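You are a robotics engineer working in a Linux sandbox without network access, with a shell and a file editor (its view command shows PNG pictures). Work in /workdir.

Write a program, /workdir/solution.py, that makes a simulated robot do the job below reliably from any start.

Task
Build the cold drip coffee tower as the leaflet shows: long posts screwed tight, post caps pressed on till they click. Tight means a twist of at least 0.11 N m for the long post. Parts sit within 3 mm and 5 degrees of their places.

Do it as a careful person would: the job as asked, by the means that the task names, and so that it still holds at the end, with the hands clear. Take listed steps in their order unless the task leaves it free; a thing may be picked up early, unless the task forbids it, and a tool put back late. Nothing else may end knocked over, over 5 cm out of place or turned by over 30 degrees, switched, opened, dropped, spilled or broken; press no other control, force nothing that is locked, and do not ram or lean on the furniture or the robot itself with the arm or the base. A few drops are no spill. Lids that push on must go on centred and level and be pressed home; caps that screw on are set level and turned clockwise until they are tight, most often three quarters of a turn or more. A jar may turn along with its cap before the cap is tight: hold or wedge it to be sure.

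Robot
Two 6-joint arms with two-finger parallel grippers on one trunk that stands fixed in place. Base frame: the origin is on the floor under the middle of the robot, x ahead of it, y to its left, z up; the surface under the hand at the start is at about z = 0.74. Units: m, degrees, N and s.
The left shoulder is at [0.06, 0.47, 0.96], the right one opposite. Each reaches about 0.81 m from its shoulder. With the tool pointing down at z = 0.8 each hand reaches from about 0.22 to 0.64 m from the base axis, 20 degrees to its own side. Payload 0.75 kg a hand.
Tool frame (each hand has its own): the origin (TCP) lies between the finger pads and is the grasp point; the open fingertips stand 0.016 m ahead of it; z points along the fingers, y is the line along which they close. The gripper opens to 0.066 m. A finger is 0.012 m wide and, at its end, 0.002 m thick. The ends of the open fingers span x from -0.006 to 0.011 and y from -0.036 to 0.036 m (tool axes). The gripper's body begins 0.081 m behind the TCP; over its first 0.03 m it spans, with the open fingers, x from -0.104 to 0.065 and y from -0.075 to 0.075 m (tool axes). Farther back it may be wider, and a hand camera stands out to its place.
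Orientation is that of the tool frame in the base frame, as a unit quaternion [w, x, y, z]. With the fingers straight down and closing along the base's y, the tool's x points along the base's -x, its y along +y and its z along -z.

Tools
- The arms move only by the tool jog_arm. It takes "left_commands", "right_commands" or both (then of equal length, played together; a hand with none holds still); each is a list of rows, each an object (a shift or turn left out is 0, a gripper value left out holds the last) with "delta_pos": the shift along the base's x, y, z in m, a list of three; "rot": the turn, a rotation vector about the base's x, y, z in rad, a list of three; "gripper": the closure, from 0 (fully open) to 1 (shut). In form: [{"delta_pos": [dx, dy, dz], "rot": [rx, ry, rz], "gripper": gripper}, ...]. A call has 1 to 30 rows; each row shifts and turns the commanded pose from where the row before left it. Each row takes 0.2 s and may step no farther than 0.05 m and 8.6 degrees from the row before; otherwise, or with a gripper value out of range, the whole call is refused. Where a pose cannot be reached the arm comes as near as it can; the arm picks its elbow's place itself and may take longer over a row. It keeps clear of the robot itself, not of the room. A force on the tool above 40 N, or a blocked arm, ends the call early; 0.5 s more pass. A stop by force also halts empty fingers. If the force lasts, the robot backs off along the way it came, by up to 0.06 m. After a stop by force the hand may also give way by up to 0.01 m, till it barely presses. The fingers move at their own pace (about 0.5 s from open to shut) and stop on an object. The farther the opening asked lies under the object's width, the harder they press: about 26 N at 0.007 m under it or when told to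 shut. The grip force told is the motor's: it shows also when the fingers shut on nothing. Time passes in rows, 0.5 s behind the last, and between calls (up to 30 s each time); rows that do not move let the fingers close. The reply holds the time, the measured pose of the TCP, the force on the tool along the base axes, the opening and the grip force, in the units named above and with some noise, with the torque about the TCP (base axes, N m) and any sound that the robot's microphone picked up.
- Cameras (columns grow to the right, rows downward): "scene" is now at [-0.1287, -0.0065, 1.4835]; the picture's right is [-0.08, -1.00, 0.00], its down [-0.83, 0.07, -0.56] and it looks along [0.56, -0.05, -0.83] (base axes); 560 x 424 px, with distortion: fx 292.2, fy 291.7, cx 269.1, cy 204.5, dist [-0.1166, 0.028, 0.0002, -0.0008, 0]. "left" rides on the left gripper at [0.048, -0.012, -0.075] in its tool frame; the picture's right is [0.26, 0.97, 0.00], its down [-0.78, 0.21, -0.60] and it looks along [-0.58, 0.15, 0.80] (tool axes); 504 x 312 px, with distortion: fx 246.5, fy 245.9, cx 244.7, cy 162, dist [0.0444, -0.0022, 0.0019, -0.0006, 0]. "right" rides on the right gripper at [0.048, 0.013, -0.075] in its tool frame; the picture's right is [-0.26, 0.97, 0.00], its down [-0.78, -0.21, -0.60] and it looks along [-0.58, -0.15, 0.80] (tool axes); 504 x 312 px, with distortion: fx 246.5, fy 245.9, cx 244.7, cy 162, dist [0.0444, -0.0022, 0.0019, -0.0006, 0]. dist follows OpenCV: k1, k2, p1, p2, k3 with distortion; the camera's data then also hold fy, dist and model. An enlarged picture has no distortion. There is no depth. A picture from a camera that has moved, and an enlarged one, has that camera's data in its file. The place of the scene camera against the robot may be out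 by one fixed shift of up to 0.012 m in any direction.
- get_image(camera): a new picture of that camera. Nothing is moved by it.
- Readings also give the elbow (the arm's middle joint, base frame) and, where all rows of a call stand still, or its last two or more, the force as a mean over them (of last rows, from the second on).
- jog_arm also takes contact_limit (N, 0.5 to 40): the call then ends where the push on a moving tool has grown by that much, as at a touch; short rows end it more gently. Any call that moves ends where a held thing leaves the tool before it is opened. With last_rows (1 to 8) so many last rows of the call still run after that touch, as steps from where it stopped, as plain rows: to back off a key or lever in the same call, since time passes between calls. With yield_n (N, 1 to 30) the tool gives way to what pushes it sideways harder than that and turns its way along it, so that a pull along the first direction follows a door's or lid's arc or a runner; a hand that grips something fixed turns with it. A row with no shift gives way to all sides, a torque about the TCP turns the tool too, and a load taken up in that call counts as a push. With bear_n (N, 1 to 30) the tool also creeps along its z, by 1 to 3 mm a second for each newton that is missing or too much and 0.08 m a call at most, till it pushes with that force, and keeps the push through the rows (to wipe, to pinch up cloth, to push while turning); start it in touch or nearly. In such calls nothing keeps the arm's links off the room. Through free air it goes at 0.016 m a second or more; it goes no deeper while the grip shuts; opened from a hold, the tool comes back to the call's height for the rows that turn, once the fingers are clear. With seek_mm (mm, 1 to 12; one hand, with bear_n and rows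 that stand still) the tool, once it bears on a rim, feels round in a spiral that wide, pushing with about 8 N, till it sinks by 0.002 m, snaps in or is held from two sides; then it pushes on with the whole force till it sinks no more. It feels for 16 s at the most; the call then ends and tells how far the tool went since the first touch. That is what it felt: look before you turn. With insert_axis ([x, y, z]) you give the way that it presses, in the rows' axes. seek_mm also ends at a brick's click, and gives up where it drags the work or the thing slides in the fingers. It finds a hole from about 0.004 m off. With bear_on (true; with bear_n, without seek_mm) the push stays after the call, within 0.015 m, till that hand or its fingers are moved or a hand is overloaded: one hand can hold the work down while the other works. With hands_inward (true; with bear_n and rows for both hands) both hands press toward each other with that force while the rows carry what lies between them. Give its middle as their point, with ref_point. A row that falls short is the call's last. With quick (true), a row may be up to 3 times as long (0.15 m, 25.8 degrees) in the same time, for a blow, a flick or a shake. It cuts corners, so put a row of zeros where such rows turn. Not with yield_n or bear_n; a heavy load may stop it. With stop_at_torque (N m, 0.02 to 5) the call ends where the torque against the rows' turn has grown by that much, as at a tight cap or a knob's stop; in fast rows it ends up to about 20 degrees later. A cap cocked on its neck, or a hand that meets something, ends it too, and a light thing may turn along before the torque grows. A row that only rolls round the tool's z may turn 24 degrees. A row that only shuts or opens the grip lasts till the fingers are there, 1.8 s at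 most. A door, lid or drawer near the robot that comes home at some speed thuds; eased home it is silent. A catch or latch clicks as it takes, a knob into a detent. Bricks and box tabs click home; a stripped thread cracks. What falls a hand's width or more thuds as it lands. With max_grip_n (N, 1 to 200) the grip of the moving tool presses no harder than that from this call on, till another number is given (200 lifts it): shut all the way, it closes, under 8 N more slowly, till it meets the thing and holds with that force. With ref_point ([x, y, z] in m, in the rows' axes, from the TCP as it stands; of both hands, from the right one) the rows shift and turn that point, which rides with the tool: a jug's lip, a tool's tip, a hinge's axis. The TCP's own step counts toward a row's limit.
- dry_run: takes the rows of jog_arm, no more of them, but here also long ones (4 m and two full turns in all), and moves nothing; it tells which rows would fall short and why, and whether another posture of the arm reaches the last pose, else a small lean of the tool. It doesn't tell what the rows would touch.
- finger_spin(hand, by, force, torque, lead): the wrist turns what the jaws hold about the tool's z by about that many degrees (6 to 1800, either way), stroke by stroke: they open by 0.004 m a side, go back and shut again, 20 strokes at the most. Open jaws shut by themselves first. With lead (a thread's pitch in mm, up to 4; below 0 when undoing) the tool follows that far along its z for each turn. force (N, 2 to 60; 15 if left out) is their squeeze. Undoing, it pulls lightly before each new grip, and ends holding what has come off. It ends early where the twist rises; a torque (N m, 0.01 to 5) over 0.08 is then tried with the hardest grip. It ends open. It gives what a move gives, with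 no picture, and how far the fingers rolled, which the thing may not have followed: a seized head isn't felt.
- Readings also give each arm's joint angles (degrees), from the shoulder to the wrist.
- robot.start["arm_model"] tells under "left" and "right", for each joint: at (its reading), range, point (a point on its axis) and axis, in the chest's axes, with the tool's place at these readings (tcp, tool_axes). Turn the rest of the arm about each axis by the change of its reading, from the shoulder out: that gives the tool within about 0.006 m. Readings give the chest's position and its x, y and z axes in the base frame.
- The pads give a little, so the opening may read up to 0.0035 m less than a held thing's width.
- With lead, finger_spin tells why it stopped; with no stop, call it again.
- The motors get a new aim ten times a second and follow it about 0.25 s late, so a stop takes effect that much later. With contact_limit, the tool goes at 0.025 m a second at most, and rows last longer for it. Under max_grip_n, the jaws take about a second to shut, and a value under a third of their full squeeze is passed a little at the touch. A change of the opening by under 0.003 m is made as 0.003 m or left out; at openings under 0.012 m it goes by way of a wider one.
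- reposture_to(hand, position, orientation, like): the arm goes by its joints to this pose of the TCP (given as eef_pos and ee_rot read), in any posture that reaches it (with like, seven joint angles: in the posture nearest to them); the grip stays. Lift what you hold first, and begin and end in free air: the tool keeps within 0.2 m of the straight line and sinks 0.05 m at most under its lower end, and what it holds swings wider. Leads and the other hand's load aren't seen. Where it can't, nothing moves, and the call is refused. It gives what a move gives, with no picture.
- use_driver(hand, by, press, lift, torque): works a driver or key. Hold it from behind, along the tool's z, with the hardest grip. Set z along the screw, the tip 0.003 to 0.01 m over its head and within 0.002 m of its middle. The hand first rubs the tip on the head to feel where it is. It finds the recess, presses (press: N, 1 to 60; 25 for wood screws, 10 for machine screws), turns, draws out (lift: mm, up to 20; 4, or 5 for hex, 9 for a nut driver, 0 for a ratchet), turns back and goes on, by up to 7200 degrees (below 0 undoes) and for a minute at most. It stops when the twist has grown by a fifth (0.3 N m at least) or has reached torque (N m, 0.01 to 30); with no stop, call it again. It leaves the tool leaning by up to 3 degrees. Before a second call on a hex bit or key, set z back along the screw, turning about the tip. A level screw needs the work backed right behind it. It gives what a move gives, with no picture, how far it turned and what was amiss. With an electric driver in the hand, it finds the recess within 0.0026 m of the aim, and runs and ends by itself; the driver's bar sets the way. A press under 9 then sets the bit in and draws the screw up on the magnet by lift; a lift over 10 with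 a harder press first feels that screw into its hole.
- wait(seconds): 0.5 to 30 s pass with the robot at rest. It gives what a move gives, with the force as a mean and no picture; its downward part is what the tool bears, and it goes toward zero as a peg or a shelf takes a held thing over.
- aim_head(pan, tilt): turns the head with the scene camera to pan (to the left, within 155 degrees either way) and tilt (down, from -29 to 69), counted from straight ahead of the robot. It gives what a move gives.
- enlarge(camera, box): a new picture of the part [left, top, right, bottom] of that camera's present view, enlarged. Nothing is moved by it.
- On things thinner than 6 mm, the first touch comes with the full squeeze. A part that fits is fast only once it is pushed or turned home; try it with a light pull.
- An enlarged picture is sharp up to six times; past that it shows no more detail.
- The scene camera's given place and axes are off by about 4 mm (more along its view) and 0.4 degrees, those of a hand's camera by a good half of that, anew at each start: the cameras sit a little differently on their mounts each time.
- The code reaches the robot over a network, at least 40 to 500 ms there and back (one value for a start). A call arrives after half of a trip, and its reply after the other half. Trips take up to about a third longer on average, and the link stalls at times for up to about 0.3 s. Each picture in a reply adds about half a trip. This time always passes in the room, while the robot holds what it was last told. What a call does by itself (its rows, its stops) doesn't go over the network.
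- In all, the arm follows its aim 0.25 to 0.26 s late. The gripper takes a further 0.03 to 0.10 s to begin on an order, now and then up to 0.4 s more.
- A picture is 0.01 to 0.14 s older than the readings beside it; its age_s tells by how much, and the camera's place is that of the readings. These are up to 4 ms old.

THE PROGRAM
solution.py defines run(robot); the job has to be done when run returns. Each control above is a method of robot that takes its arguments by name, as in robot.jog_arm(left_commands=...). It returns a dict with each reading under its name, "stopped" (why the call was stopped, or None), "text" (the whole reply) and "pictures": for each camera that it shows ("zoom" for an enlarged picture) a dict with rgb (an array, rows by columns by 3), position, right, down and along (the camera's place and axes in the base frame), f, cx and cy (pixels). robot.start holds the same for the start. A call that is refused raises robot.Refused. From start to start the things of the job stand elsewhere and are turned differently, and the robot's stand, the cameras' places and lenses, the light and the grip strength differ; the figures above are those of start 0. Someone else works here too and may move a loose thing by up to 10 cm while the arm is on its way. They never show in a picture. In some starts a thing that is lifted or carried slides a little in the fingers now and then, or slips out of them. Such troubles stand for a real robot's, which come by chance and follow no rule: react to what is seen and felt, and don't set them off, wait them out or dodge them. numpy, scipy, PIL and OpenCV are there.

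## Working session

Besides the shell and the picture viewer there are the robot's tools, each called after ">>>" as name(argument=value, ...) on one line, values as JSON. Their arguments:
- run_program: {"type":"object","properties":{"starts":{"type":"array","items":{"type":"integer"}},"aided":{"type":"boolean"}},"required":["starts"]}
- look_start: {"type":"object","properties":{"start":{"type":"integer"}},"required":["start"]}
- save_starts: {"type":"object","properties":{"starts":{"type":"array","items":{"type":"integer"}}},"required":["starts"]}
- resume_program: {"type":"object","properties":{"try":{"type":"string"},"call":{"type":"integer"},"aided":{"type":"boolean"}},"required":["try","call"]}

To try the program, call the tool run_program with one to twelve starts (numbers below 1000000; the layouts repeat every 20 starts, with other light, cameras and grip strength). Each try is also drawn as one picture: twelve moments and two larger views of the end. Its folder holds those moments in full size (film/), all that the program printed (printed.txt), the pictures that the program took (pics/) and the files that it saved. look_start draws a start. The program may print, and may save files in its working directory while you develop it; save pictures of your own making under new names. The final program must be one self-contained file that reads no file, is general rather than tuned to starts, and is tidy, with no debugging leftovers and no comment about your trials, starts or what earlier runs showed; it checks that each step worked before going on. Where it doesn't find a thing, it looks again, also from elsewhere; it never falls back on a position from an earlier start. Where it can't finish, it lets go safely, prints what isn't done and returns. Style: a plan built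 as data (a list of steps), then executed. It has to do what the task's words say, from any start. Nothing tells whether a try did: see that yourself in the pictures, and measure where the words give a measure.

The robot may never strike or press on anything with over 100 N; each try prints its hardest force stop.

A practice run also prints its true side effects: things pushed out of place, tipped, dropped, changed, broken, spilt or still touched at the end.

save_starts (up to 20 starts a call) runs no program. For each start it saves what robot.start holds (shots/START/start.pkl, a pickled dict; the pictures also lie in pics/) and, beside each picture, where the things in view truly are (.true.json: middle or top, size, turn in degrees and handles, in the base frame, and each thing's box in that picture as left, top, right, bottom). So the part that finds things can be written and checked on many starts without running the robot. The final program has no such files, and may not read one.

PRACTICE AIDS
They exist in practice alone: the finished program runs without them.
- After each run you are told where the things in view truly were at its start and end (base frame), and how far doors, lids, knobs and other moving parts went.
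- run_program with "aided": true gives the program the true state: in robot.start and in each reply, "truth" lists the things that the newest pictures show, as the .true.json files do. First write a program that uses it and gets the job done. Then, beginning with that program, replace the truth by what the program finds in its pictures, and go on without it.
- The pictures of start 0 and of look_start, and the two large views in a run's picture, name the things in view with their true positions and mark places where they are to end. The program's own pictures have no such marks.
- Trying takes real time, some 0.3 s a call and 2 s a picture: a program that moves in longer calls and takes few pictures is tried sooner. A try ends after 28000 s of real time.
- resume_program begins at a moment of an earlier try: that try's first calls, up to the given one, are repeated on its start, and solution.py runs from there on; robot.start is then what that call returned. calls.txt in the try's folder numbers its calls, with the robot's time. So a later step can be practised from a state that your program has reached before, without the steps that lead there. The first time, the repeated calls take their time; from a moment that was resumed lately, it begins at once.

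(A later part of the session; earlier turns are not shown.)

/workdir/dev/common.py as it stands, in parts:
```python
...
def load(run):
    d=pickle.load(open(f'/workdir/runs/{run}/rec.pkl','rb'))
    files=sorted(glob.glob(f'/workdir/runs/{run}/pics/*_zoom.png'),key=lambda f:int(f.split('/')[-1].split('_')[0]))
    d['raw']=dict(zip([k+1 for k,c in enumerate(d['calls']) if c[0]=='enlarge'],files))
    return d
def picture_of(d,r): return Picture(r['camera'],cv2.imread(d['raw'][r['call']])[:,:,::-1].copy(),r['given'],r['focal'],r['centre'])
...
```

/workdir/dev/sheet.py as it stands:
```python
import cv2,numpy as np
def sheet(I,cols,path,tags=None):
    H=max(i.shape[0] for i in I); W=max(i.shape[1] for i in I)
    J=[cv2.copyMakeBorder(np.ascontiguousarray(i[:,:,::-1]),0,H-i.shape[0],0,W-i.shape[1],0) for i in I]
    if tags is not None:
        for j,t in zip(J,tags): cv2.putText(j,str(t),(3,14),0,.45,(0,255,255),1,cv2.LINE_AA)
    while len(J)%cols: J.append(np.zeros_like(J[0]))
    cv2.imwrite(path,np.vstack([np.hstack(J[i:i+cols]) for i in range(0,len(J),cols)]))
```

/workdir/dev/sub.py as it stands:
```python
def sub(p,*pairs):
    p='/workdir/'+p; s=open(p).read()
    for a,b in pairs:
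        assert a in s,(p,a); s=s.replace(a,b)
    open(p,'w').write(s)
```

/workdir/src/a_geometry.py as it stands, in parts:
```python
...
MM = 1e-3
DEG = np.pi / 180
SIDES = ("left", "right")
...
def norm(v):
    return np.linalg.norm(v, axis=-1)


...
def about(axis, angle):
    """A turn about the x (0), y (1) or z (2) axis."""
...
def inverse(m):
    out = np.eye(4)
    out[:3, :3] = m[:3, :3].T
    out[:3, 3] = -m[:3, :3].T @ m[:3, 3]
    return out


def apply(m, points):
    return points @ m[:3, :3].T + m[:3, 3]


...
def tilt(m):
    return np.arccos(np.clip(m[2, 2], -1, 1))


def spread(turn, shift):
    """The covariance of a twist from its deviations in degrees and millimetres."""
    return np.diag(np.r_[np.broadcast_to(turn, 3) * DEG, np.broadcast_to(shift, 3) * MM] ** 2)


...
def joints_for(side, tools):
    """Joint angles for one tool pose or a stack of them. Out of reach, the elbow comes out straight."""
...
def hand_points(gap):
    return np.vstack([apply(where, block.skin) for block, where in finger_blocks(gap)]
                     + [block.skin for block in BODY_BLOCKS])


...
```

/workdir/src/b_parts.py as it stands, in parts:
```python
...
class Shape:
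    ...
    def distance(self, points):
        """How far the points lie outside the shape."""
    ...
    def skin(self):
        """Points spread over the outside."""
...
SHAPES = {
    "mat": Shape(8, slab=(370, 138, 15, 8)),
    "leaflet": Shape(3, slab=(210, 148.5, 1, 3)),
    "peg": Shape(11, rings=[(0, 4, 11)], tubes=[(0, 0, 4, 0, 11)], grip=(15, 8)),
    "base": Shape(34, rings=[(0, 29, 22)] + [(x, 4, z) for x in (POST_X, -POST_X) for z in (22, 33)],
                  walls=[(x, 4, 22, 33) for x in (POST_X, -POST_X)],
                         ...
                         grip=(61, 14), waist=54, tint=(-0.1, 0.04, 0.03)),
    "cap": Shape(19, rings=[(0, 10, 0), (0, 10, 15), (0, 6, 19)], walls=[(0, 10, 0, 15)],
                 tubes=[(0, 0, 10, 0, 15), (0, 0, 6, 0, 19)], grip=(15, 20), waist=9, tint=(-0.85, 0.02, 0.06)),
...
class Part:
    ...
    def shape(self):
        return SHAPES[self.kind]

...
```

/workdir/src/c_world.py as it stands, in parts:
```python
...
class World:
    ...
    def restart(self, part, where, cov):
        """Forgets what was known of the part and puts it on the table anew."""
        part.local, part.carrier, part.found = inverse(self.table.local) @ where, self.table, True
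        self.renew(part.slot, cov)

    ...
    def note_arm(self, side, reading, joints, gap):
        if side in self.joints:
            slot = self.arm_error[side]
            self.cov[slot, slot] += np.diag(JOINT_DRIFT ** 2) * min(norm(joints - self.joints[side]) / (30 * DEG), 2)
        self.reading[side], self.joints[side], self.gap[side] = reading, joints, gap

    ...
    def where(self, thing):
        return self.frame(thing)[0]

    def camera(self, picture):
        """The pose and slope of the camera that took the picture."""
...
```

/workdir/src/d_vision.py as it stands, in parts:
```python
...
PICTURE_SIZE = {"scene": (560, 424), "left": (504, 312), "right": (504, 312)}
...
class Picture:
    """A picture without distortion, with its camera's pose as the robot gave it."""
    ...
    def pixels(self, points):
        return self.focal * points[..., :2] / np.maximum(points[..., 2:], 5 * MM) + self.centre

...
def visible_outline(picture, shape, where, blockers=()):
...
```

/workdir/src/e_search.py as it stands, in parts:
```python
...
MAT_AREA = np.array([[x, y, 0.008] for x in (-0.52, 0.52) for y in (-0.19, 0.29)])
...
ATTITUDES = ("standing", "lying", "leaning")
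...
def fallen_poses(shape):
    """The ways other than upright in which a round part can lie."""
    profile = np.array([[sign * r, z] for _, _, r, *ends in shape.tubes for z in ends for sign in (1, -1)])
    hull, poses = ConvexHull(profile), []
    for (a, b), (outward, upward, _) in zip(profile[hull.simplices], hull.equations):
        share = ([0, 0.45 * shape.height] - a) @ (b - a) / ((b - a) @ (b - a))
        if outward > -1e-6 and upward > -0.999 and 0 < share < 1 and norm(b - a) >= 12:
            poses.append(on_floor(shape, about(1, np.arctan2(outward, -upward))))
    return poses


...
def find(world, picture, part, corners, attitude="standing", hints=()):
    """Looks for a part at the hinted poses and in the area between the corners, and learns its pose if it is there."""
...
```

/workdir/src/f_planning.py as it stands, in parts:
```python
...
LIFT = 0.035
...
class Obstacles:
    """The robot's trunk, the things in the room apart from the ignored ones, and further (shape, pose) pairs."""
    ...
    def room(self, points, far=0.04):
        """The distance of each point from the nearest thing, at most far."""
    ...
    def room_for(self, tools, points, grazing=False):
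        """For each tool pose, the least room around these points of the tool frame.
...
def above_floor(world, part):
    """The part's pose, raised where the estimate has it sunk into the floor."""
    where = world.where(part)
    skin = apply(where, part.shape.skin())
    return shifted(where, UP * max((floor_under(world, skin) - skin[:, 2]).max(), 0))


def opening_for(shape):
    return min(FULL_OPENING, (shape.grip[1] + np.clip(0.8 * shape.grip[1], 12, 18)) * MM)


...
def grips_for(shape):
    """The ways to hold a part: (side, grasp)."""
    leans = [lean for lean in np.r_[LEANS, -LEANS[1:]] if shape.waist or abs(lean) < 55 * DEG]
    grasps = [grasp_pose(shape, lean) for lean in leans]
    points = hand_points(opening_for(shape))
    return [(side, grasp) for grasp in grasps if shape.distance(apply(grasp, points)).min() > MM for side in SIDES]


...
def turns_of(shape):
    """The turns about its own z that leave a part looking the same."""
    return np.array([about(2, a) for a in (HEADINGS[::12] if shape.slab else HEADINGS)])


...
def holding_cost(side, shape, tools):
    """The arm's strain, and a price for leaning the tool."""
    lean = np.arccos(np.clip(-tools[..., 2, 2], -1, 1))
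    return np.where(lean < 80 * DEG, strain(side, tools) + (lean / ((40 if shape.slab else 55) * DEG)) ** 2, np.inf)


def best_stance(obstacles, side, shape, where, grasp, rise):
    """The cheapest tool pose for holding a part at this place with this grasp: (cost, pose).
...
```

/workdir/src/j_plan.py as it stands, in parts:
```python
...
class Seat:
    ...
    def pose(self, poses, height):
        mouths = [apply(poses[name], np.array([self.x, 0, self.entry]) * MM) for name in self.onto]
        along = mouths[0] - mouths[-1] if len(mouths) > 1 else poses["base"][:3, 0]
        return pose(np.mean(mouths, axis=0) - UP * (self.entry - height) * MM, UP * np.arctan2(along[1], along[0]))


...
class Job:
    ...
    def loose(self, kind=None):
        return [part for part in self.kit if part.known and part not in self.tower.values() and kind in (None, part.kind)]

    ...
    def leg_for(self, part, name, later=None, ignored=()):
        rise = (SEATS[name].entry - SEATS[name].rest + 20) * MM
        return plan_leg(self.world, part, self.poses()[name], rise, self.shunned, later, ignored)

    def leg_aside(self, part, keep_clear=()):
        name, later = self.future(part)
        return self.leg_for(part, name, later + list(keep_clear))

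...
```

```bash
cd /workdir; cat src/d_vision.py
```

```text
# ---------------------------------------------------------------- fitting outlines to pictures

PICTURE_SIZE = {"scene": (560, 424), "left": (504, 312), "right": (504, 312)}
DIRECTIONS = 8
FEW, MANY = 14, 36


def camera_pose(data):
    u, _, v = np.linalg.svd(np.array([data["right"], data["down"], data["along"]]).T)
    m = pose(data["position"])
    m[:3, :3] = u @ v
    return m


class Picture:
    """A picture without distortion, with its camera's pose as the robot gave it."""

    def __init__(self, camera, rgb, given, focal, centre):
        self.camera, self.rgb, self.given, self.focal, self.centre = camera, rgb, given, focal, np.array(centre)
        self.smooth = cv2.GaussianBlur(rgb.astype(np.float32), (0, 0), 0.7)
        self.size = np.array(rgb.shape[1::-1])
        self.edge_maps = {}

    def pixels(self, points):
        return self.focal * points[..., :2] / np.maximum(points[..., 2:], 5 * MM) + self.centre

    def shows(self, pixels):
        return np.all((pixels > 2) & (pixels < self.size - 3), axis=-1)

    def sample(self, pixels):
        return cv2.remap(self.smooth, pixels.astype(np.float32), None, cv2.INTER_LINEAR,
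                         borderMode=cv2.BORDER_REPLICATE)

    def edges_near(self, pixels, normals, reach):
        """For each pixel, the offset along its normal to the likeliest edge, and that edge's clearness (0 to 1)."""
        step = max(0.5, reach / 12)
        offsets = np.arange(-reach - 2 * step, reach + 2.01 * step, step)
        line = pixels[:, None] + offsets[:, None] * normals[:, None]
        tangents = (normals @ [[0, 1], [-1, 0]])[:, None]
        profile = sum(self.sample(line + k * tangents) for k in (-2.4, -1.2, 0, 1.2, 2.4)) / 5
        level = np.sqrt(profile.mean(axis=(1, 2)) + 15)[:, None]
        slope = norm(profile[:, 2:] - profile[:, :-2]) / level / max(2 * step, 1) ** 0.5
        before, here, after, offsets = slope[:, :-2], slope[:, 1:-1], slope[:, 2:], offsets[2:-2]
        merit = np.where((here >= after) & (here > before),
                         np.minimum(here, 1.2) * np.exp(-0.5 * (offsets / (0.6 * reach)) ** 2), 0)
        best = np.arange(len(pixels)), merit.argmax(axis=1)
        a, b, c = before[best], here[best], after[best]
        found = offsets[best[1]] + step / 2 * np.clip((a - c) / np.minimum(a - 2 * b + c, -1e-6), -1, 1)
        return found, np.where(merit[best] > 0, np.clip((b - 0.12) / 0.35, 0, 1), 0)

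    def edge_map(self, shrink):
        """For each direction, how much more of an edge there is at each place of the shrunk picture than around it."""
        if shrink not in self.edge_maps:
            small = cv2.GaussianBlur(self.smooth, (0, 0), 0.4 * shrink)[::shrink, ::shrink]
            level = np.sqrt(cv2.blur(small.mean(axis=2), (7, 7)) + 15)
            gx, gy = cv2.Sobel(small, -1, 1, 0) / 8, cv2.Sobel(small, -1, 0, 1) / 8
            xx, xy, yy = (gx * gx).sum(axis=2), (gx * gy).sum(axis=2), (gy * gy).sum(axis=2)
            maps = []
            for a in np.arange(DIRECTIONS) * np.pi / DIRECTIONS:
                square = np.maximum(xx * np.cos(a) ** 2 + xy * np.sin(2 * a) + yy * np.sin(a) ** 2, 0)
                strength = np.minimum(np.sqrt(square) / level, 0.7) * (square / (xx + yy + 1e-3)) ** 2
                strength = strength.astype(np.float32)
                maps.append(cv2.GaussianBlur(strength, (0, 0), 1.0) - 0.7 * cv2.GaussianBlur(strength, (0, 0), 4))
            self.edge_maps[shrink] = np.array(maps)
        return self.edge_maps[shrink]

    def match(self, pixels, normals, shrink, maps=None):
        """How well each of a stack of outlines, all with these normals, lies on edges."""
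        maps = self.edge_map(shrink) if maps is None else maps
        directions = np.round(np.arctan2(normals[:, 1], normals[:, 0]) / np.pi * DIRECTIONS).astype(int) % DIRECTIONS
        x, y = np.moveaxis(np.clip(pixels / shrink + 0.5, 0, np.array(maps.shape[:0:-1]) - 1).astype(int), -1, 0)
        return (maps[directions, y, x] * self.shows(pixels)).mean(axis=-1)


@dataclass
class Outline:
    """The visible edge points of a shape, their pixels and normals, and how a twist moves them along the normals."""
    points: np.ndarray
    pixels: np.ndarray
    normals: np.ndarray
    slope: np.ndarray


@dataclass
class Fit:
    """A shape's pose in a camera's frame. support is the share of its visible outline that lies on edges."""
    where: np.ndarray
    information: np.ndarray
    pull: np.ndarray
    support: float
    count: int
    surprise: float
    slope: np.ndarray = None
    noise: np.ndarray = None
    moved: bool = False

    @property
    def good(self):
        return self.support > 0.6 + 3 / self.count and self.surprise < (5.5 if self.count >= MANY else 3.5)

    @property
    def bad(self):
        return self.count >= MANY and self.support < 0.6 - 5 / self.count

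    def evidence(self, cov):
        """The log likelihood of the fit, up to a constant, if the pose was as unsure as cov says."""
        widening = np.eye(6) + self.information @ cov
        return (self.pull @ cov @ np.linalg.solve(widening, self.pull) - np.linalg.slogdet(widening)[1]) / 2


def visible_outline(picture, shape, where, blockers=()):
    eye = inverse(where)[:3, 3]
    points, tangents = shape.outline(eye)
    seen = apply(where, points)
    keep = (seen[:, 2] > 15 * MM) & picture.shows(picture.pixels(seen)) & ~shape.hides(points, eye)
    for other, into_other in blockers:
        keep[keep] = ~other.hides(apply(into_other, seen[keep]), into_other[:3, 3], grown=1.0)
    points, seen = points[keep], seen[keep]
    pixels = picture.pixels(seen)
    along = picture.pixels(seen + 1e-4 * tangents[keep] @ where[:3, :3].T) - pixels
    normals = along @ [[0, 1], [-1, 0]] / (norm(along)[:, None] + 1e-12)
    push = np.c_[normals, -(normals * seen[:, :2]).sum(axis=1) / seen[:, 2]] * picture.focal / seen[:, 2:]
    push = push @ where[:3, :3]
    return Outline(points, pixels, normals, np.c_[np.cross(points, push), push])


def grid_search(picture, outline, centre, cov):
    """Tries a grid of the poses that cov allows around the centre. Gives the best few, and the grid's step in pixels."""
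    root = np.linalg.cholesky(cov)
    _, sizes, axes = np.linalg.svd(outline.slope @ root / np.sqrt(len(outline.slope)), full_matrices=False)
    step = 1.0
    while np.prod(2 * np.floor(3.3 * sizes / step) + 1) > 12000:
        step *= 1.15
    cells = np.stack(np.meshgrid(*[np.arange(-n, n + 1) for n in np.floor(3.3 * sizes / step)]), -1).reshape(-1, 6)
    sigmas = cells * step / (sizes + 1e-9)
    cells, sigmas = cells[norm(sigmas) < 3.6], sigmas[norm(sigmas) < 3.6]
    twists = sigmas @ axes @ root.T
    few = slice(None, None, 1 + len(outline.points) // 90)
    moved = outline.points[few] @ Rotation.from_rotvec(twists[:, :3]).as_matrix().transpose(0, 2, 1)
    pixels = picture.pixels(apply(centre, moved + twists[:, None, 3:]))
    shrink = int(np.clip(0.6 * step + 0.3, 1, 12))
    score = picture.match(pixels, outline.normals[few], shrink) * np.exp(-0.03 * norm(sigmas) ** 2)
    best = []
    while len(best) < 4 and score.max() > -1:
        best.append(centre @ from_twist(twists[score.argmax()]))
        score[norm(cells - cells[score.argmax()]) < 1.8] = -1
    return best, step


def refine(picture, shape, expected, prior, blockers, start, reach):
    """Gauss-Newton steps from a first pose, looking for edges ever nearer to the outline."""
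    twist = to_twist(inverse(expected) @ start)
    for _ in range(10):
        outline = visible_outline(picture, shape, expected @ from_twist(twist), blockers)
        count, slope = len(outline.points), outline.slope
        if count < FEW:
            return None
        tolerance = np.hypot(0.9, 0.25 * MM * np.median(norm(slope[:, 3:])))
        reach = max(reach, 2 * tolerance)
        offsets, clear = picture.edges_near(outline.pixels, outline.normals, reach)
        weights = clear / (1 + (offsets / (0.3 * reach)) ** 2) / (0.45 * tolerance) ** 2 * min(1, 50 / count)
        information = slope.T @ (slope * weights[:, None])
        pull = information @ twist + slope.T @ (weights * offsets)
        change = np.linalg.solve(prior + information, pull) - twist
        twist = twist + change
        if reach <= 2.1 * tolerance and abs(slope @ change).max() < 0.15 * tolerance:
            break
        reach *= 0.7
    support = np.mean(np.minimum(2 * clear, 1) * (abs(offsets - slope @ change) < tolerance))
    return Fit(expected @ from_twist(twist), information, pull, support, count, np.sqrt(twist @ prior @ twist))


def fit_outline(picture, shape, expected, cov, blockers=()):
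    """Fits the shape near its expected pose, which is as unsure as cov says. None if too little of it shows."""
    outline = visible_outline(picture, shape, expected, blockers)
    if len(outline.points) < FEW:
        return None
    doubt = np.sqrt(np.percentile(((outline.slope @ cov) * outline.slope).sum(axis=1), 80))
    prior, centre = np.linalg.inv(cov), expected
    best = refine(picture, shape, expected, prior, blockers, expected, min(3 * doubt, 6))
    for narrowing in (0, 2.5, 6) if doubt > 2 else ():
        nearby = np.linalg.inv(prior + outline.slope.T @ outline.slope / len(outline.slope) * (narrowing / doubt) ** 2)
        starts, step = grid_search(picture, outline, centre, nearby)
        fits = [refine(picture, shape, expected, prior, blockers, start, min(2 + 2 * step, 14)) for start in starts]
        best = max(filter(None, [best, *fits]), default=None,
                   key=lambda fit: (fit.support - 0.4) * fit.count ** 0.25 - 0.006 * fit.surprise ** 2)
        if best is None or not 0.4 < best.support < 0.86:
            break
        centre, outline = best.where, visible_outline(picture, shape, best.where, blockers)
    return best


def fit_noise(shape, where):
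    """The error that a fit keeps however many edge points it has; it is largest along the line of sight.

    The things that are no part of the tower are modelled only roughly."""
    sight = inverse(where)[:3, 3] - shape.middle
    noise = spread(np.degrees(0.15 * MM / shape.size), 0.08)
    noise[3:, 3:] += np.outer(sight, sight) * (0.12 * MM / shape.size) ** 2
    noise += spread(0.7, 5) * (shape.tint is None)
    to_foot = adjoint(pose(shape.middle))
    return to_foot @ noise @ to_foot.T


def robot_blocks(world, camera):
    """The blocks of the robot that a camera may see, with their poses."""
    blocks = []
    for side in SIDES:
        hand = world.where(side)
        gap = world.gap[side] + (5 if world.held_by(side) else 1) * MM
        blocks += [(block, hand @ where) for block, where in finger_blocks(gap)]
        if side != camera:
            shoulder, elbow, wrist = links(side, world.joints[side])
            blocks += [(block, hand) for block in BODY_BLOCKS]
            blocks += [(LINK_BLOCK, frame_along(shoulder, elbow)), (LINK_BLOCK, frame_along(elbow, wrist))]
    return blocks


def blockers_among(solids, camera, shape, where):
    """Those of the solids that may stand between the camera and the shape, each with the camera's pose in its frame."""
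    eye = camera[:3, 3]
    sight = apply(where, shape.middle) - eye
    found = []
    for solid, place in solids:
        offset = apply(place, solid.middle) - eye
        if norm(offset - sight * np.clip(offset @ sight / (sight @ sight), 0, 1)) < shape.size + solid.size:
            found.append((solid, inverse(place) @ camera))
    return found


def slack_of(world, camera, part, subject):
    """How far a part may have been nudged, or have slid in the fingers, since it was seen.

    What a hand's camera shows beside its subject serves as a landmark and gets no slack."""
    if part.carrier in SIDES:
        return grip_spread(part, (2, 6, 2), (4, 0.8, 6))
    if part.carrier is not world.table or (camera in SIDES and part is not subject):
        return np.zeros((6, 6))
    if tilt(part.local) < 2 * DEG or part.kind == "leaflet":
        return level_spread(part.shape, part.local, (0, 0, 3), (5, 5, 0))
    return level_spread(part.shape, part.local, (1.5, 1.5, 4 if tilt(part.local) < 0.3 else 10), (6, 6, 1))


def fit_part(world, picture, part, slack=0):
    """Fits a part where it is expected, give or take the slack. None if too little of it shows."""
    camera = world.camera(picture)
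    expected, slope = world.relative(part, camera)
    middle = apply(expected, part.shape.middle)
    scale = picture.focal / max(middle[2], 0.02)
    beyond = (abs(picture.pixels(middle) - picture.size / 2) - picture.size / 2).max()
    if middle[2] < 0 or beyond > 2 * scale * part.shape.size or (scale * MM < 1.1 and part.shape.tint):
        return None
    solids = robot_blocks(world, picture.camera) + [(other.shape, world.where(other)) for other in world.parts
                                                    if other is not part and other.kind not in ("mat", "peg")]
    blockers = blockers_among(solids, camera[0], part.shape, camera[0] @ expected)
    noise = fit_noise(part.shape, expected)
    cov = slope @ world.cov @ slope.T + noise
    fit = fit_outline(picture, part.shape, expected, cov + slack, blockers)
    if fit:
        fit.slope, fit.noise = slope, noise
        fit.moved = (fit.good and fit.count >= MANY and fit.support > 0.75
                     and fit.evidence(cov + slack) > fit.evidence(cov) + 2)
        if not fit.moved:
            twist = to_twist(inverse(expected) @ fit.where)
            weight = np.linalg.solve(np.eye(6) + fit.information @ cov, fit.information)
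            fit.surprise = np.sqrt(abs(twist @ weight @ twist))
        trace("fit", picture, part, fit, blockers, fit.moved)
    return fit


def observe(world, picture, parts, subject=None, fresh=False):
    """Learns from each of the parts whose outline fits the picture well. Gives {part: fit} for all that should show.

    With fresh, the parts have only just been seen and get no slack."""
    fits, into_camera = {}, inverse(world.camera(picture)[0])

    def rank(part):
        points = apply(into_camera @ world.where(part), part.shape.edge_points)
        return part.carrier in SIDES, -part.shape.size * picture.shows(picture.pixels(points)).mean() ** 2

    for part in sorted(parts, key=rank):
        slack = 0 if fresh else slack_of(world, picture.camera, part, subject)
        fit = fit_part(world, picture, part, slack)
        if fit:
            fits[part] = fit
            if fit.moved:
                world.loosen(part, slack)
            if fit.good:
                world.learn(fit.slope, fit.information, fit.pull, fit.noise)
    return fits
```

```bash
cd /workdir; cat src/g_motion.py; cat > dev/ck.py <<'E'
# load a checkpoint offline: job=ck('018_start12',788)
exec(open('/workdir/dev/common.py').read())
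class _Q(pickle.Unpickler):
    def persistent_load(s,n): return None if n=='robot' else globals()[n]
def ck(run,n): return _Q(open(f'/workdir/runs/{run}/ck/{n}.pkl','rb')).load()
E
cat > dev/t21.py <<'E'
exec(open('/workdir/dev/ck.py').read())
job=ck('018_start12',788); w=job.world
cap=job.loose('cap')[0]; W=w.where(cap); print(W, tilt(W)/DEG)
print('leaflet',w.where(job.boards[1]))
print([ (round(tilt(p)/DEG)) for p in fallen_poses(cap.shape)])
for k in SHAPES:
    if not SHAPES[k].slab and k!='peg': print(k,[ (round(tilt(p)/DEG)) for p in fallen_poses(SHAPES[k])])
ob=Obstacles(w,[cap]); st=above_floor(w,cap)
for side,g in grips_for(cap.shape):
    tools=st@turns_of(cap.shape)@g
    c=holding_cost(side,cap.shape,tools)
    k=np.argmin(c)
    print(side,np.round(np.arctan2(g[0,2],-g[2,2])/DEG),'best',round(best_stance(ob,side,cap.shape,st,g,LIFT)[0],1),'hold',np.round(c[k],1),'room',np.round(ob.room_for(tools[k:k+1],hand_points(opening_for(cap.shape)),True)/MM,1),np.round(joints_for(side,tools[k])/DEG)) if side=='right' else 0
E
python3 dev/t21.py
```

```text
# ---------------------------------------------------------------- driving the robot

STIFFNESS = np.array([130.0, 190.0, 190.0, 45.0, 90.0, 40.0])
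STIR = 0.06 * DEG


def joint_lead(side, q, ways):
    """How far the joints' commands must lead them when they last moved these ways (-1 to 1)."""
    reach = norm((links(side, q)[2] - SHOULDER[side])[:2])
    friction = np.array([0.07, 1.4 * reach, 0.38, 0.16, 0.2, 0.04])
    return (ways * friction + [0, -1.2 * reach, 0.3, 0, -0.8, 0]) * DEG


def levers(side, q, point):
    """How each joint moves a point of the tool frame, one row a joint."""
    tool, twists = forward(side, q)
    return twists[3:].T + np.cross(twists[:3].T, apply(tool, point))


def read_pose(reply, side):
    w, *axis = reply[side + "_ee_rot"]
    angle = 2 * np.arctan2(norm(axis), w)
    return pose(reply[side + "_eef_pos"], np.array(axis) / norm(axis) * angle)


def read_joints(reply, side):
    angles = np.array(reply[side + "_joint angles"])[[0, 1, 3, 4, 5, 6]] * DEG
    return angles * ([-1, 1, 1, -1, 1, -1] if side == "left" else 1)


class Rig:
    """The robot and what it knows. aim is each arm's commanded pose, ways how each joint last moved."""

    def __init__(self, robot):
        self.robot, self.world = robot, World()
        self.lenses, self.clicks = robot.start["pictures"], 0
        self.note(robot.start)
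        self.mount = {side: inverse(self.world.reading[side]) @ camera_pose(self.lenses[side]) for side in SIDES}
        self.ways = {side: np.zeros(6) for side in SIDES}
        self.aim = {}
        for side in SIDES:
            self.rest_aim(side)
        robot.aim_head(pan=0, tilt=54)
        self.scene_pose = self.take("scene").given

    def note(self, reply):
        for side in SIDES:
            self.world.note_arm(side, read_pose(reply, side), read_joints(reply, side), reply[side + "_finger_gap"])
        self.reply = reply
        self.clicks += any(sound in str(reply.get("heard")) for sound in ("snap", "click"))
        return reply

    def send(self, side, aims, closure=None, **options):
        """Plays commanded poses, one a row. Gives why the robot stopped early, or None."""
        rows = []
        for aim in aims:
            last = self.aim[side]
            shift, turn = aim[:3, 3] - last[:3, 3], rotation_vector(aim[:3, :3] @ last[:3, :3].T)
            count = int(max(norm(shift) / 0.049, norm(turn) / (8.5 * DEG))) + 1
            rows += [{"delta_pos": (shift / count).tolist(), "rot": (turn / count).tolist()} for _ in range(count)]
            self.aim[side] = aim
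        if closure is not None:
            rows[0]["gripper"] = closure
        return self.jog(side, rows, **options)

    def jog(self, side, rows, **options):
        for first in range(0, len(rows), 30):
            reply = self.note(self.robot.jog_arm(**{side + "_commands": rows[first:first + 30]}, **options))
            trouble = reply["stopped"] or next((key for key in reply if "out of reach" in key), None)
            if trouble:
                self.rest_aim(side)
                return trouble
        return None

    def rest_aim(self, side):
        """Takes the arm to be at rest and free, so that its command is its reading plus the friction lag."""
        self.aim[side] = self.command(side, joints_for(side, self.world.reading[side]))

    def command(self, side, q):
        return forward(side, q + joint_lead(side, q, self.ways[side]))[0]

    def follow(self, side, path, free=True):
        """Moves through joint angles, leading each joint by its friction so that it ends where it should."""
        at = joints_for(side, self.world.reading[side])
        aims = []
        for q in path:
            moves = abs(q - at) > STIR
            self.ways[side] = np.where(moves, np.sign(q - at), self.ways[side])
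            at = np.where(moves, q, at)
            aims.append(self.command(side, q))
        stopped = self.send(side, aims + aims[-1:])
        trace("follow", self, side, path)
        if free:
            self.rest_aim(side)
        if stopped:
            raise Setback(f"the {side} arm was stopped: {stopped}")

    def angles(self, side, tool):
        """The joint readings at which the tool truly has this pose."""
        q = joints_for(side, self.world.reading_for(side, tool))
        if q[2] < ELBOW_OFFSET + 3 * DEG or abs(q[5]) > 174.5 * DEG:
            raise Setback(f"a pose is out of reach of the {side} arm")
        return q

    def travel(self, side, tool):
        """Goes to a tool pose by a way that is clear of all known things."""
        *path, goal = plan_path(self.world, side, self.angles(side, tool))
        self.follow(side, path[1:] + [path[-1] + (goal - path[-1]) * share for share in (0.55, 0.85, 1)])

    def slide(self, side, tool, step=10 * MM, free=True):
        """Goes to a tool pose along a straight line."""
        start = self.world.where(side)
        away = to_twist(inverse(start) @ tool)
        count = int(max(norm(away[3:]) / step, norm(away[:3]) / (4 * DEG))) + 1
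        self.follow(side, [self.angles(side, between(start, tool, (k + 1) / count)) for k in range(count)], free)

    def home_in(self, side, tool, point=np.zeros(3), sideways=0.5 * MM, upright=1.5 * MM, tries=4):
        """Corrects the tool's pose until a point of the tool frame is this near to where it should be."""
        for _ in range(tries):
            off = apply(self.world.where(side), point) - apply(tool, point)
            if norm(off[:2]) < sideways and abs(off[2]) < upright:
                return
            self.slide(side, tool)

    def push(self, side, force, point=np.zeros(3), rows=2):
        """Makes a point of the tool frame, which touches something, push on it with this force."""
        q = joints_for(side, self.world.reading[side])
        bend = levers(side, q, point) @ force / STIFFNESS
        self.ways[side] = np.where(abs(bend) > STIR / 2, np.sign(bend), 0)
        last, aim = self.aim[side], self.command(side, q + bend)
        return self.send(side, [between(last, aim, (k + 1) / rows) for k in range(rows)])

    def roll(self, side, angle, step, **options):
        """Turns the last joint alone, to this angle."""
        start = self.aim[side]
        turn = angle - joints_for(side, start)[5]
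        count = int(abs(turn) / step) + 1
        row = {"rot": (start[:3, 2] * turn / count).tolist()}
        self.aim[side] = start @ about(2, turn)
        return self.jog(side, [row] * count, **options)

    def twist_felt(self, side):
        """The torque that opposes the roll of the tool, with the joint's friction in it."""
        return -self.world.reading[side][:3, 2] @ self.reply[side + "_torque"]

    def set_fingers(self, side, gap):
        if abs(self.world.gap[side] - gap) > 2.5 * MM:
            self.send(side, [self.aim[side]] * 2, closure=float(1 - gap / FULL_OPENING))
        return self.world.gap[side]

    def park(self, side):
        tool = tool_at(SHOULDER[side] + [0.25, 0, 0.15])
        if norm(self.world.where(side)[:3, 3] - tool[:3, 3]) > 0.04:
            self.travel(side, tool)

    def camera_now(self, camera):
        if camera == "scene":
            return self.scene_pose @ from_twist(self.world.state[self.world.camera_error[camera]])
        return self.world.where(camera) @ self.mount[camera]

    def take(self, camera, middle=0, zoom=1):
        """An enlarged picture around a pixel of the camera's plain view."""
        size = np.array(PICTURE_SIZE[camera])
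        corner = np.clip(middle - size / zoom / 2, 0, size - size / zoom)
        box = [int(round(v)) for v in np.r_[corner, corner + size / zoom]]
        data = self.robot.enlarge(camera=camera, box=box)["pictures"]["zoom"]
        self.world.renew(self.world.shake[camera], spread(0.04, 0.1))
        return Picture(camera, data["rgb"], camera_pose(data), data["f"], (data["cx"], data["cy"]))

    def plain_pixels(self, camera, points):
        lens = self.lenses[camera]
        seen = apply(inverse(self.camera_now(camera)), points)
        rays = np.clip(seen[:, :2] / np.maximum(seen[:, 2:], 0.01), -1.2, 1.2)
        square = (rays ** 2).sum(axis=1, keepdims=True)
        k1, k2 = lens.get("dist", (0, 0))[:2]
        return lens["f"] * rays * (1 + k1 * square + k2 * square ** 2) + [lens["cx"], lens["cy"]]

    def overview(self, corners):
        """One sharp picture of the area between these corners, put together from enlarged pictures."""
        focal, tile = 1400.0, np.array([520, 380])
        seen = apply(inverse(self.scene_pose), corners)
        rays = seen[:, :2] / seen[:, 2:]
        counts = np.round(np.ptp(rays, axis=0) * focal / tile + 0.2).astype(int)
        centre = counts * tile / 2 - focal * (rays.min(axis=0) + rays.max(axis=0)) / 2
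        size = tuple((counts * tile).tolist())
        rgb, painted = np.zeros((*size[::-1], 3), np.float32), np.zeros(size[::-1], bool)
        for middle in tile * (np.array(list(np.ndindex(*counts))) + 0.5):
            point = apply(self.camera_now("scene"), np.r_[(middle - centre) / focal, 1])
            piece = self.take("scene", self.plain_pixels("scene", point[None])[0], focal / self.lenses["scene"]["f"])
            scale = focal / piece.focal
            onto = np.c_[np.eye(2) * scale, centre - scale * piece.centre]
            layer = cv2.warpAffine(piece.rgb + np.float32(1), onto, size, flags=cv2.INTER_CUBIC,
                                   borderMode=cv2.BORDER_REPLICATE).clip(1)
            inside = cv2.warpAffine(np.ones(piece.rgb.shape[:2], np.float32), onto, size) > 0.999
            if (inside & painted).any():
                layer *= np.median(rgb[inside & painted] / layer[inside & painted], axis=0)
            rgb[~painted] = layer[~painted]
            painted |= inside
        return Picture("scene", rgb, self.scene_pose, focal, centre)

    def close_up(self, camera, subjects, border):
        """A picture framed on these parts."""
        size = np.array(PICTURE_SIZE[camera])
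        points = np.vstack([apply(self.world.where(part), part.shape.skin()) for part in subjects])
        pixels = np.clip(self.plain_pixels(camera, points), 0, size)
        low, high = pixels.min(axis=0), pixels.max(axis=0)
        zoom = np.clip((size / (high - low + 2 * border)).min(), *((4.5, 6) if camera == "scene" else (1, 2.5)))
        return self.take(camera, (low + high) / 2, zoom)

    def sees(self, side, part, supports=(), border=30):
        """Looks at a part, and at those that are to bear it, from the head and from the hand.

        True if it is where it should be, False if it is not, None if too little of it shows to tell."""
        world, subjects = self.world, [part, *supports]
        far = self.close_up("scene", subjects, border)
        from_far = observe(world, far, [subject for subject in subjects if subject.carrier != side])
        trace("look", self, far, subjects)
        if supports and supports[0] in from_far and from_far[supports[0]].bad:
            raise Setback(f"the {supports[0].kind} is not where it was")
        near = self.close_up(side, subjects, border)
        from_near = observe(world, near, [other for other in world.parts if other.shape.tint], part)
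        trace("look", self, near, subjects)
        if part.carrier == side:
            clearly = part in from_near and from_near[part].good and from_near[part].support > 0.83
            from_far = observe(world, far, [part], fresh=clearly)
            trace("look", self, far, subjects)
        fits = [fits[part] for fits in (from_far, from_near) if part in fits]
        return True if any(fit.good for fit in fits) else False if any(fit.bad for fit in fits) else None
[[-0.07  0.98  0.19  0.58]
 [ 0.38  0.2  -0.9  -0.26]
 [-0.92  0.01 -0.39  0.76]
 [ 0.    0.    0.    1.  ]] 112.66277311570154
leaflet [[-0.04  0.48 -0.87  0.67]
 [-1.   -0.02  0.04 -0.08]
 [-0.    0.87  0.48  0.88]
 [ 0.    0.    0.    1.  ]]
[90, 180]
long post [90]
short post [90]
carafe [90, 180]
filter cup [90, 180, 73]
water cup [90, 180]
stem filter [180, 99]
cap [90, 180]
lid [180, 140]
right 0.0 best inf hold inf room [-148.1] [  2. 106.  11. 106. 109.  67.]
right 10.0 best inf hold inf room [-128.2] [  0. 103.  11.  97. 105.  68.]
right 20.0 best inf hold inf room [-104.2] [ -0. 100.  11.  88. 102.  69.]
right 30.0 best inf hold inf room [-84.6] [ 0. 86. 33. 78. 97. 59.]
right 40.0 best inf hold inf room [-65.1] [ 1. 78. 42. 70. 90. 58.]
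right 50.0 best inf hold 2.4 room [-43.3] [ 2. 63. 68. 72. 72. 37.]
right 60.0 best inf hold 1.6 room [-12.2] [ 4. 66. 54. 54. 78. 62.]
right 75.0 best inf hold 0.9 room [-1.5] [ 8. 60. 58. 40. 70. 69.]
right 90.0 best inf hold 0.4 room [-1.3] [13. 56. 59. 25. 66. 81.]
right 110.0 best inf hold 0.3 room [-1.4] [20. 56. 56.  3. 67. 98.]
right 130.0 best inf hold 0.8 room [-1.5] [ 28.  61.  48. -17.  76. 111.]
right -10.0 best inf hold inf room [-163.4] [  3. 108.  11. 116. 112.  68.]
right -20.0 best inf hold inf room [-173.5] [  5. 111.  11. 126. 115.  69.]
right -30.0 best inf hold inf room [-191.5] [  8. 112.  11. 136. 119.  70.]
right -40.0 best inf hold inf room [-208.5] [ 11. 114.  11. 148. 121.  72.]
right -50.0 best inf hold 3.9 room [-15.6] [   2.   63.   68.   72.   72. -143.]
right -60.0 best inf hold 2.2 room [-1.3] [   4.   66.   54.   54.   78. -118.]
right -75.0 best inf hold 1.3 room [-1.5] [   8.   60.   58.   40.   70. -111.]
right -90.0 best inf hold 0.6 room [-1.3] [ 13.  56.  59.  25.  66. -99.]
right -110.0 best inf hold 0.2 room [-1.4] [ 20.  56.  56.   3.  67. -82.]
right -130.0 best inf hold 0.3 room [-1.4] [ 29.  52.  67. -25.  57. -52.]
```

```bash
cd /workdir; cat > dev/t22.py <<'E'
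exec(open('/workdir/dev/common.py').read())
d=load('018_start12'); I=[];T=[];C=[]
for r in d['rec']:
    if r['call'] not in d['raw']: continue
    caps=[W for k,W,c in r['parts'] if k=='cap' and W[0,3]>0.55]
    if not caps: continue
    m=apply(inverse(r['cam']),apply(caps[0],SHAPES['cap'].middle))
    if m[2]<0.03: continue
    px=r['focal']*m[:2]/m[2]+r['centre']
    size=np.array(PICTURE_SIZE[r['camera']])
    if np.all(px>15) and np.all(px<size-15): C.append((r['focal']/m[2]/1000,r,px))
C.sort(key=lambda c:-c[0]); print(len(C),[(c[1]['call'],c[1]['camera'],round(c[0],1)) for c in C[:40]])
a=cv2.imread('/workdir/runs/018_start12/ov/013_raw.png')[:,:,::-1]
I.append(cv2.resize(a[160:290,1150:1280].copy(),(390,390),interpolation=cv2.INTER_CUBIC));T.append('overview')
sel=[c for c in C if c[1]['camera']!='scene'][:30:6]
for s,r,px in sel:
    im=picture_of(d,r).rgb; h=s*45
    M=np.array([[195/h,0,195-px[0]*195/h],[0,195/h,195-px[1]*195/h]])
    I.append(cv2.warpAffine(im,M,(390,390),flags=cv2.INTER_CUBIC));T.append('%d %s'%(r['call'],r['camera']))
sheet(I,3,'/workdir/pics/a.png',T)
E
python3 dev/t22.py
```

```text
154 [(604, 'right', np.float64(2.6)), (608, 'right', np.float64(2.1)), (613, 'right', np.float64(2.1)), (556, 'right', np.float64(2.0)), (617, 'right', np.float64(1.8)), (560, 'right', np.float64(1.7)), (566, 'right', np.float64(1.6)), (612, 'scene', np.float64(1.5)), (603, 'scene', np.float64(1.5)), (607, 'scene', np.float64(1.5)), (613, 'scene', np.float64(1.5)), (292, 'right', np.float64(1.5)), (566, 'scene', np.float64(1.5)), (565, 'scene', np.float64(1.5)), (559, 'scene', np.float64(1.5)), (555, 'scene', np.float64(1.5)), (617, 'scene', np.float64(1.5)), (616, 'scene', np.float64(1.5)), (570, 'scene', np.float64(1.4)), (569, 'scene', np.float64(1.4)), (570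, 'right', np.float64(1.4)), (54, 'scene', np.float64(1.4)), (58, 'scene', np.float64(1.4)), (63, 'scene', np.float64(1.4)), (64, 'scene', np.float64(1.4)), (78, 'scene', np.float64(1.4)), (68, 'scene', np.float64(1.4)), (67, 'scene', np.float64(1.4)), (71, 'scene', np.float64(1.4)), (70, 'scene', np.float64(1.4)), (287, 'scene', np.float64(1.4)), (291, 'scene', np.float64(1.4)), (24, 'scene', np.float64(1.4)), (35, 'scene', np.float64(1.4)), (38, 'scene', np.float64(1.4)), (41, 'scene', np.float64(1.4)), (44, 'scene', np.float64(1.4)), (18, 'scene', np.float64(1.4)), (48, 'scene', np.float64(1.4)), (95, 'scene', np.float64(1.4))]
```

View /workdir/pics/a.png

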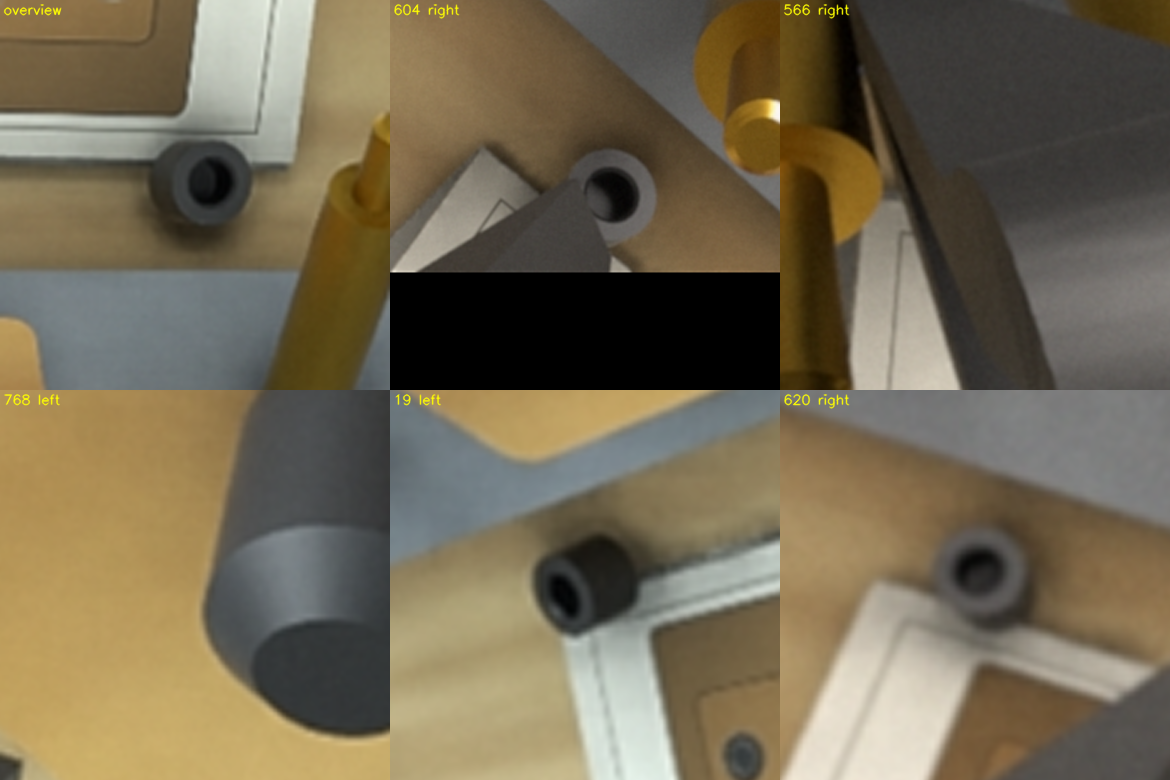

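```bash
cd /workdir; cat dev/sub.py; python3 - <<'E'
import sys; sys.path.insert(0,'dev')
from sub import sub
sub('src/b_parts.py',("rings=[(0, 10, 0), (0, 10, 15), (0, 6, 19)]","rings=[(0, 5.5, 0), (0, 10, 0), (0, 10, 15), (0, 6, 19)]"))
sub('src/e_search.py',("and norm(b - a) >= 12:","and norm(b - a) >= 5:"))
E
cat > dev/t23.py <<'E'
exec(open('/workdir/dev/ck.py').read())
for k in SHAPES:
    if not SHAPES[k].slab and k!='peg': print(k,[ (round(tilt(p)/DEG)) for p in fallen_poses(SHAPES[k])])
d=load('018_start12'); job=ck('018_start12',114); w=job.world
cap=max(job.loose('cap'),key=lambda p:w.where(p)[0,3])
r=[r for r in d['rec'] if r['call']==114 and r['camera']=='scene'][0]
pic=Picture('scene',cv2.imread('/workdir/runs/018_start12/ov/114_raw.png')[:,:,::-1].astype(np.float32),r['given'],r['focal'],r['centre'])
for h in SIDES: w.note_arm(h,r['reading'][h],r['joints'][h],r['gap'][h])
area=apply(w.where(job.boards[0]),MAT_AREA); I=[];T=[]
for att in ATTITUDES:
    L.clear(); t=time.time(); ok=find(w,pic,cap,area,att); W=w.where(cap)
    print(att,ok,round(time.time()-t,1),apply(W,cap.shape.middle)/MM,W[:3,2],tilt(W)/DEG,[(round(f[1].support,2),f[1].count) for f in L])
    if ok:
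        where=inverse(w.camera(pic)[0])@W; c=pic.pixels(apply(where,cap.shape.middle)); s=6
        M=np.array([[s,0,195-c[0]*s],[0,s,195-c[1]*s]]); im=cv2.warpAffine(pic.rgb.astype(np.uint8),M,(390,390),flags=cv2.INTER_CUBIC)
        for x,y in visible_outline(pic,cap.shape,where).pixels*s+M[:,2]: cv2.circle(im,(int(x),int(y)),2,(0,255,0),-1)
        lf=job.boards[1]
        for x,y in visible_outline(pic,lf.shape,inverse(w.camera(pic)[0])@w.where(lf)).pixels*s+M[:,2]: cv2.circle(im,(int(x),int(y)),2,(255,0,0),-1)
        I.append(im);T.append(att); good=W
        print('leaflet gap',lf.shape.distance(apply(inverse(w.where(lf))@W,cap.shape.skin())).min()/MM, apply(w.where(lf),np.array([[.21,-.1485,.003],[-.21,-.1485,.003]]))/MM)
sheet(I,3,'/workdir/pics/a.png',T)
E
python3 dev/t23.py
```

```text
def sub(p,*pairs):
    p='/workdir/'+p; s=open(p).read()
    for a,b in pairs:
        assert a in s,(p,a); s=s.replace(a,b)
    open(p,'w').write(s)
long post [90, 180]
short post [90, 180]
carafe [90, 180]
filter cup [90, 180, 73]
water cup [90, 180]
stem filter [180, 99]
cap [90, 135, 180]
lid [180, 140]
standing False 1.4 [ 581.43 -261.47  751.91] [ 0.19 -0.96 -0.2 ] 101.27379394758303 [(np.float32(0.51), 81), (np.float32(0.3), 82), (np.float32(0.25), 82), (np.float32(0.31), 82), (np.float32(0.33), 81), (np.float32(0.26), 82), (np.float32(0.36), 82), (np.float32(0.31), 82), (np.float32(0.28), 82), (np.float32(0.33), 81)]
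lying True 2.4 [ 581.28 -259.52  752.03] [ 0.7   0.13 -0.7 ] 134.70506946499984 [(np.float32(0.93), 72), (np.float32(0.97), 65), (np.float32(0.38), 83), (np.float32(0.98), 66), (np.float32(0.42), 86), (np.float32(0.67), 100), (np.float32(0.58), 84), (np.float32(0.6), 78), (np.float32(0.5), 84), (np.float32(0.37), 82), (np.float32(0.98), 66)]
leaflet gap 4.81163210373131 [[ 594.55 -285.28  744.74]
 [ 607.28  134.51  748.59]]
leaning True 5.2 [ 577.54 -264.2   755.54] [-0.57  0.55  0.61] 52.733603727925384 [(np.float32(0.45), 84), (np.float32(0.63), 92), (np.float32(0.36), 98), (np.float32(0.6), 88), (np.float32(0.85), 54), (np.float32(0.59), 88), (np.float32(0.57), 88), (np.float32(0.51), 85), (np.float32(0.58), 90), (np.float32(0.48), 92), (np.float32(0.77), 70)]
leaflet gap 7.026790156379409 [[ 594.5  -285.21  744.73]
 [ 607.22  134.57  748.62]]
```

View /workdir/pics/a.png

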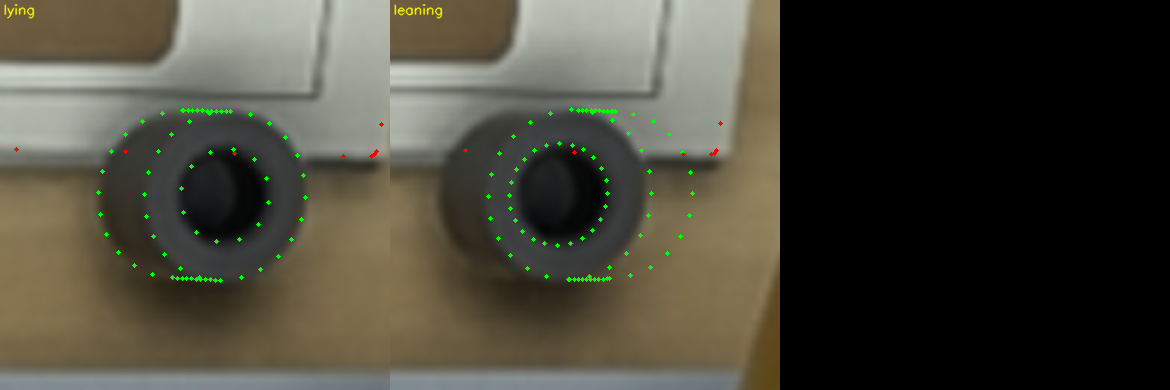

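```bash
cd /workdir; python3 - <<'E'
import sys; sys.path.insert(0,'dev')
from sub import sub
sub('src/e_search.py',("""    hull, poses = ConvexHull(profile), []
    for (a, b), (outward, upward, _) in zip(profile[hull.simplices], hull.equations):
        share = ([0, 0.45 * shape.height] - a) @ (b - a) / ((b - a) @ (b - a))
        if outward > -1e-6 and upward > -0.999 and 0 < share < 1 and norm(b - a) >= 5:
""","""    hull, weight_at, poses = ConvexHull(profile), np.array([0, 0.45 * shape.height]), []
    for (a, b), (outward, upward, _) in zip(profile[hull.simplices], hull.equations):
        share = (weight_at - a) @ (b - a) / ((b - a) @ (b - a))
        if outward > -1e-6 and upward > -0.999 and 0 < share < 1 and norm(b - a) > norm(weight_at - a) / 3:
"""))
E
cat > dev/t21.py <<'E'
exec(open('/workdir/dev/ck.py').read())
for k in SHAPES:
    if not SHAPES[k].slab and k!='peg': print(k,[ (round(tilt(p)/DEG)) for p in fallen_poses(SHAPES[k])])
for n in (114,788):
  job=ck('018_start12',n); w=job.world
  cap=max(job.loose('cap'),key=lambda p:w.where(p)[0,3])
  W=pose([.5813,-.2595,.752])@about(2,np.arctan2(.13,.7))@about(1,135*DEG)@pose(-cap.shape.middle)
  w.restart(cap,W,spread(1,1))
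  ob=Obstacles(w,[cap]); st=above_floor(w,cap)
  for side,g in grips_for(cap.shape):
    tools=st@turns_of(cap.shape)@g
    c=holding_cost(side,cap.shape,tools); room=ob.room_for(tools,hand_points(opening_for(cap.shape)),True)/MM
    k=np.argmax(np.where(c<np.inf,room,-999))
    if side=='right' and room[k]>-10: print(side,np.round(np.arctan2(g[0,2],-g[2,2])/DEG),'best',round(best_stance(ob,side,cap.shape,st,g,LIFT)[0],1),'hold',np.round(c[k],1),'room',np.round(room[k],1),np.round(joints_for(side,tools[k])/DEG))
  for _ in range(4):
    t=time.time(); leg=job.leg_for(cap,'second cap') if n>700 else job.leg_aside(cap)
    if not leg: print('none'); break
    print(round(time.time()-t),leg.side,leg.relay,round(leg.cost,1),'lean',np.round(np.arctan2(leg.grasp[0,2],-leg.grasp[2,2])/DEG),round(np.arccos(-leg.grasp[2,2])/DEG),leg.end[:3,3]/MM,round(tilt(leg.end)/DEG))
    if not leg.relay or n<700: break
    w.restart(cap,leg.end,spread(1,1))
E
python3 dev/t21.py
```

```text
long post [90]
short post [90]
carafe [90, 180]
filter cup [90, 180, 73]
water cup [90, 180]
stem filter [180, 99]
cap [90, 135, 180]
lid [180, 140]
right 90.0 best inf hold inf room -1.4 [ 20.  83.  11.   8. 130.  12.]
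right 110.0 best inf hold inf room -1.5 [ 20.  80.  11.   5. 113.  11.]
right 130.0 best inf hold 0.3 room -1.2 [22. 62. 45.  1. 78. 11.]
right -130.0 best inf hold 2.8 room -0.6 [  18.   59.   51.   12.   73. -167.]
none
right 90.0 best inf hold inf room -1.5 [ 20.  83.  11.   8. 130.  12.]
right 110.0 best inf hold inf room -1.5 [ 20.  80.  11.   5. 113.  11.]
right 130.0 best inf hold 0.1 room -1.2 [18. 59. 51. 12. 73. 13.]
right -130.0 best inf hold 2.8 room -0.7 [  18.   59.   51.   12.   73. -167.]
none
```

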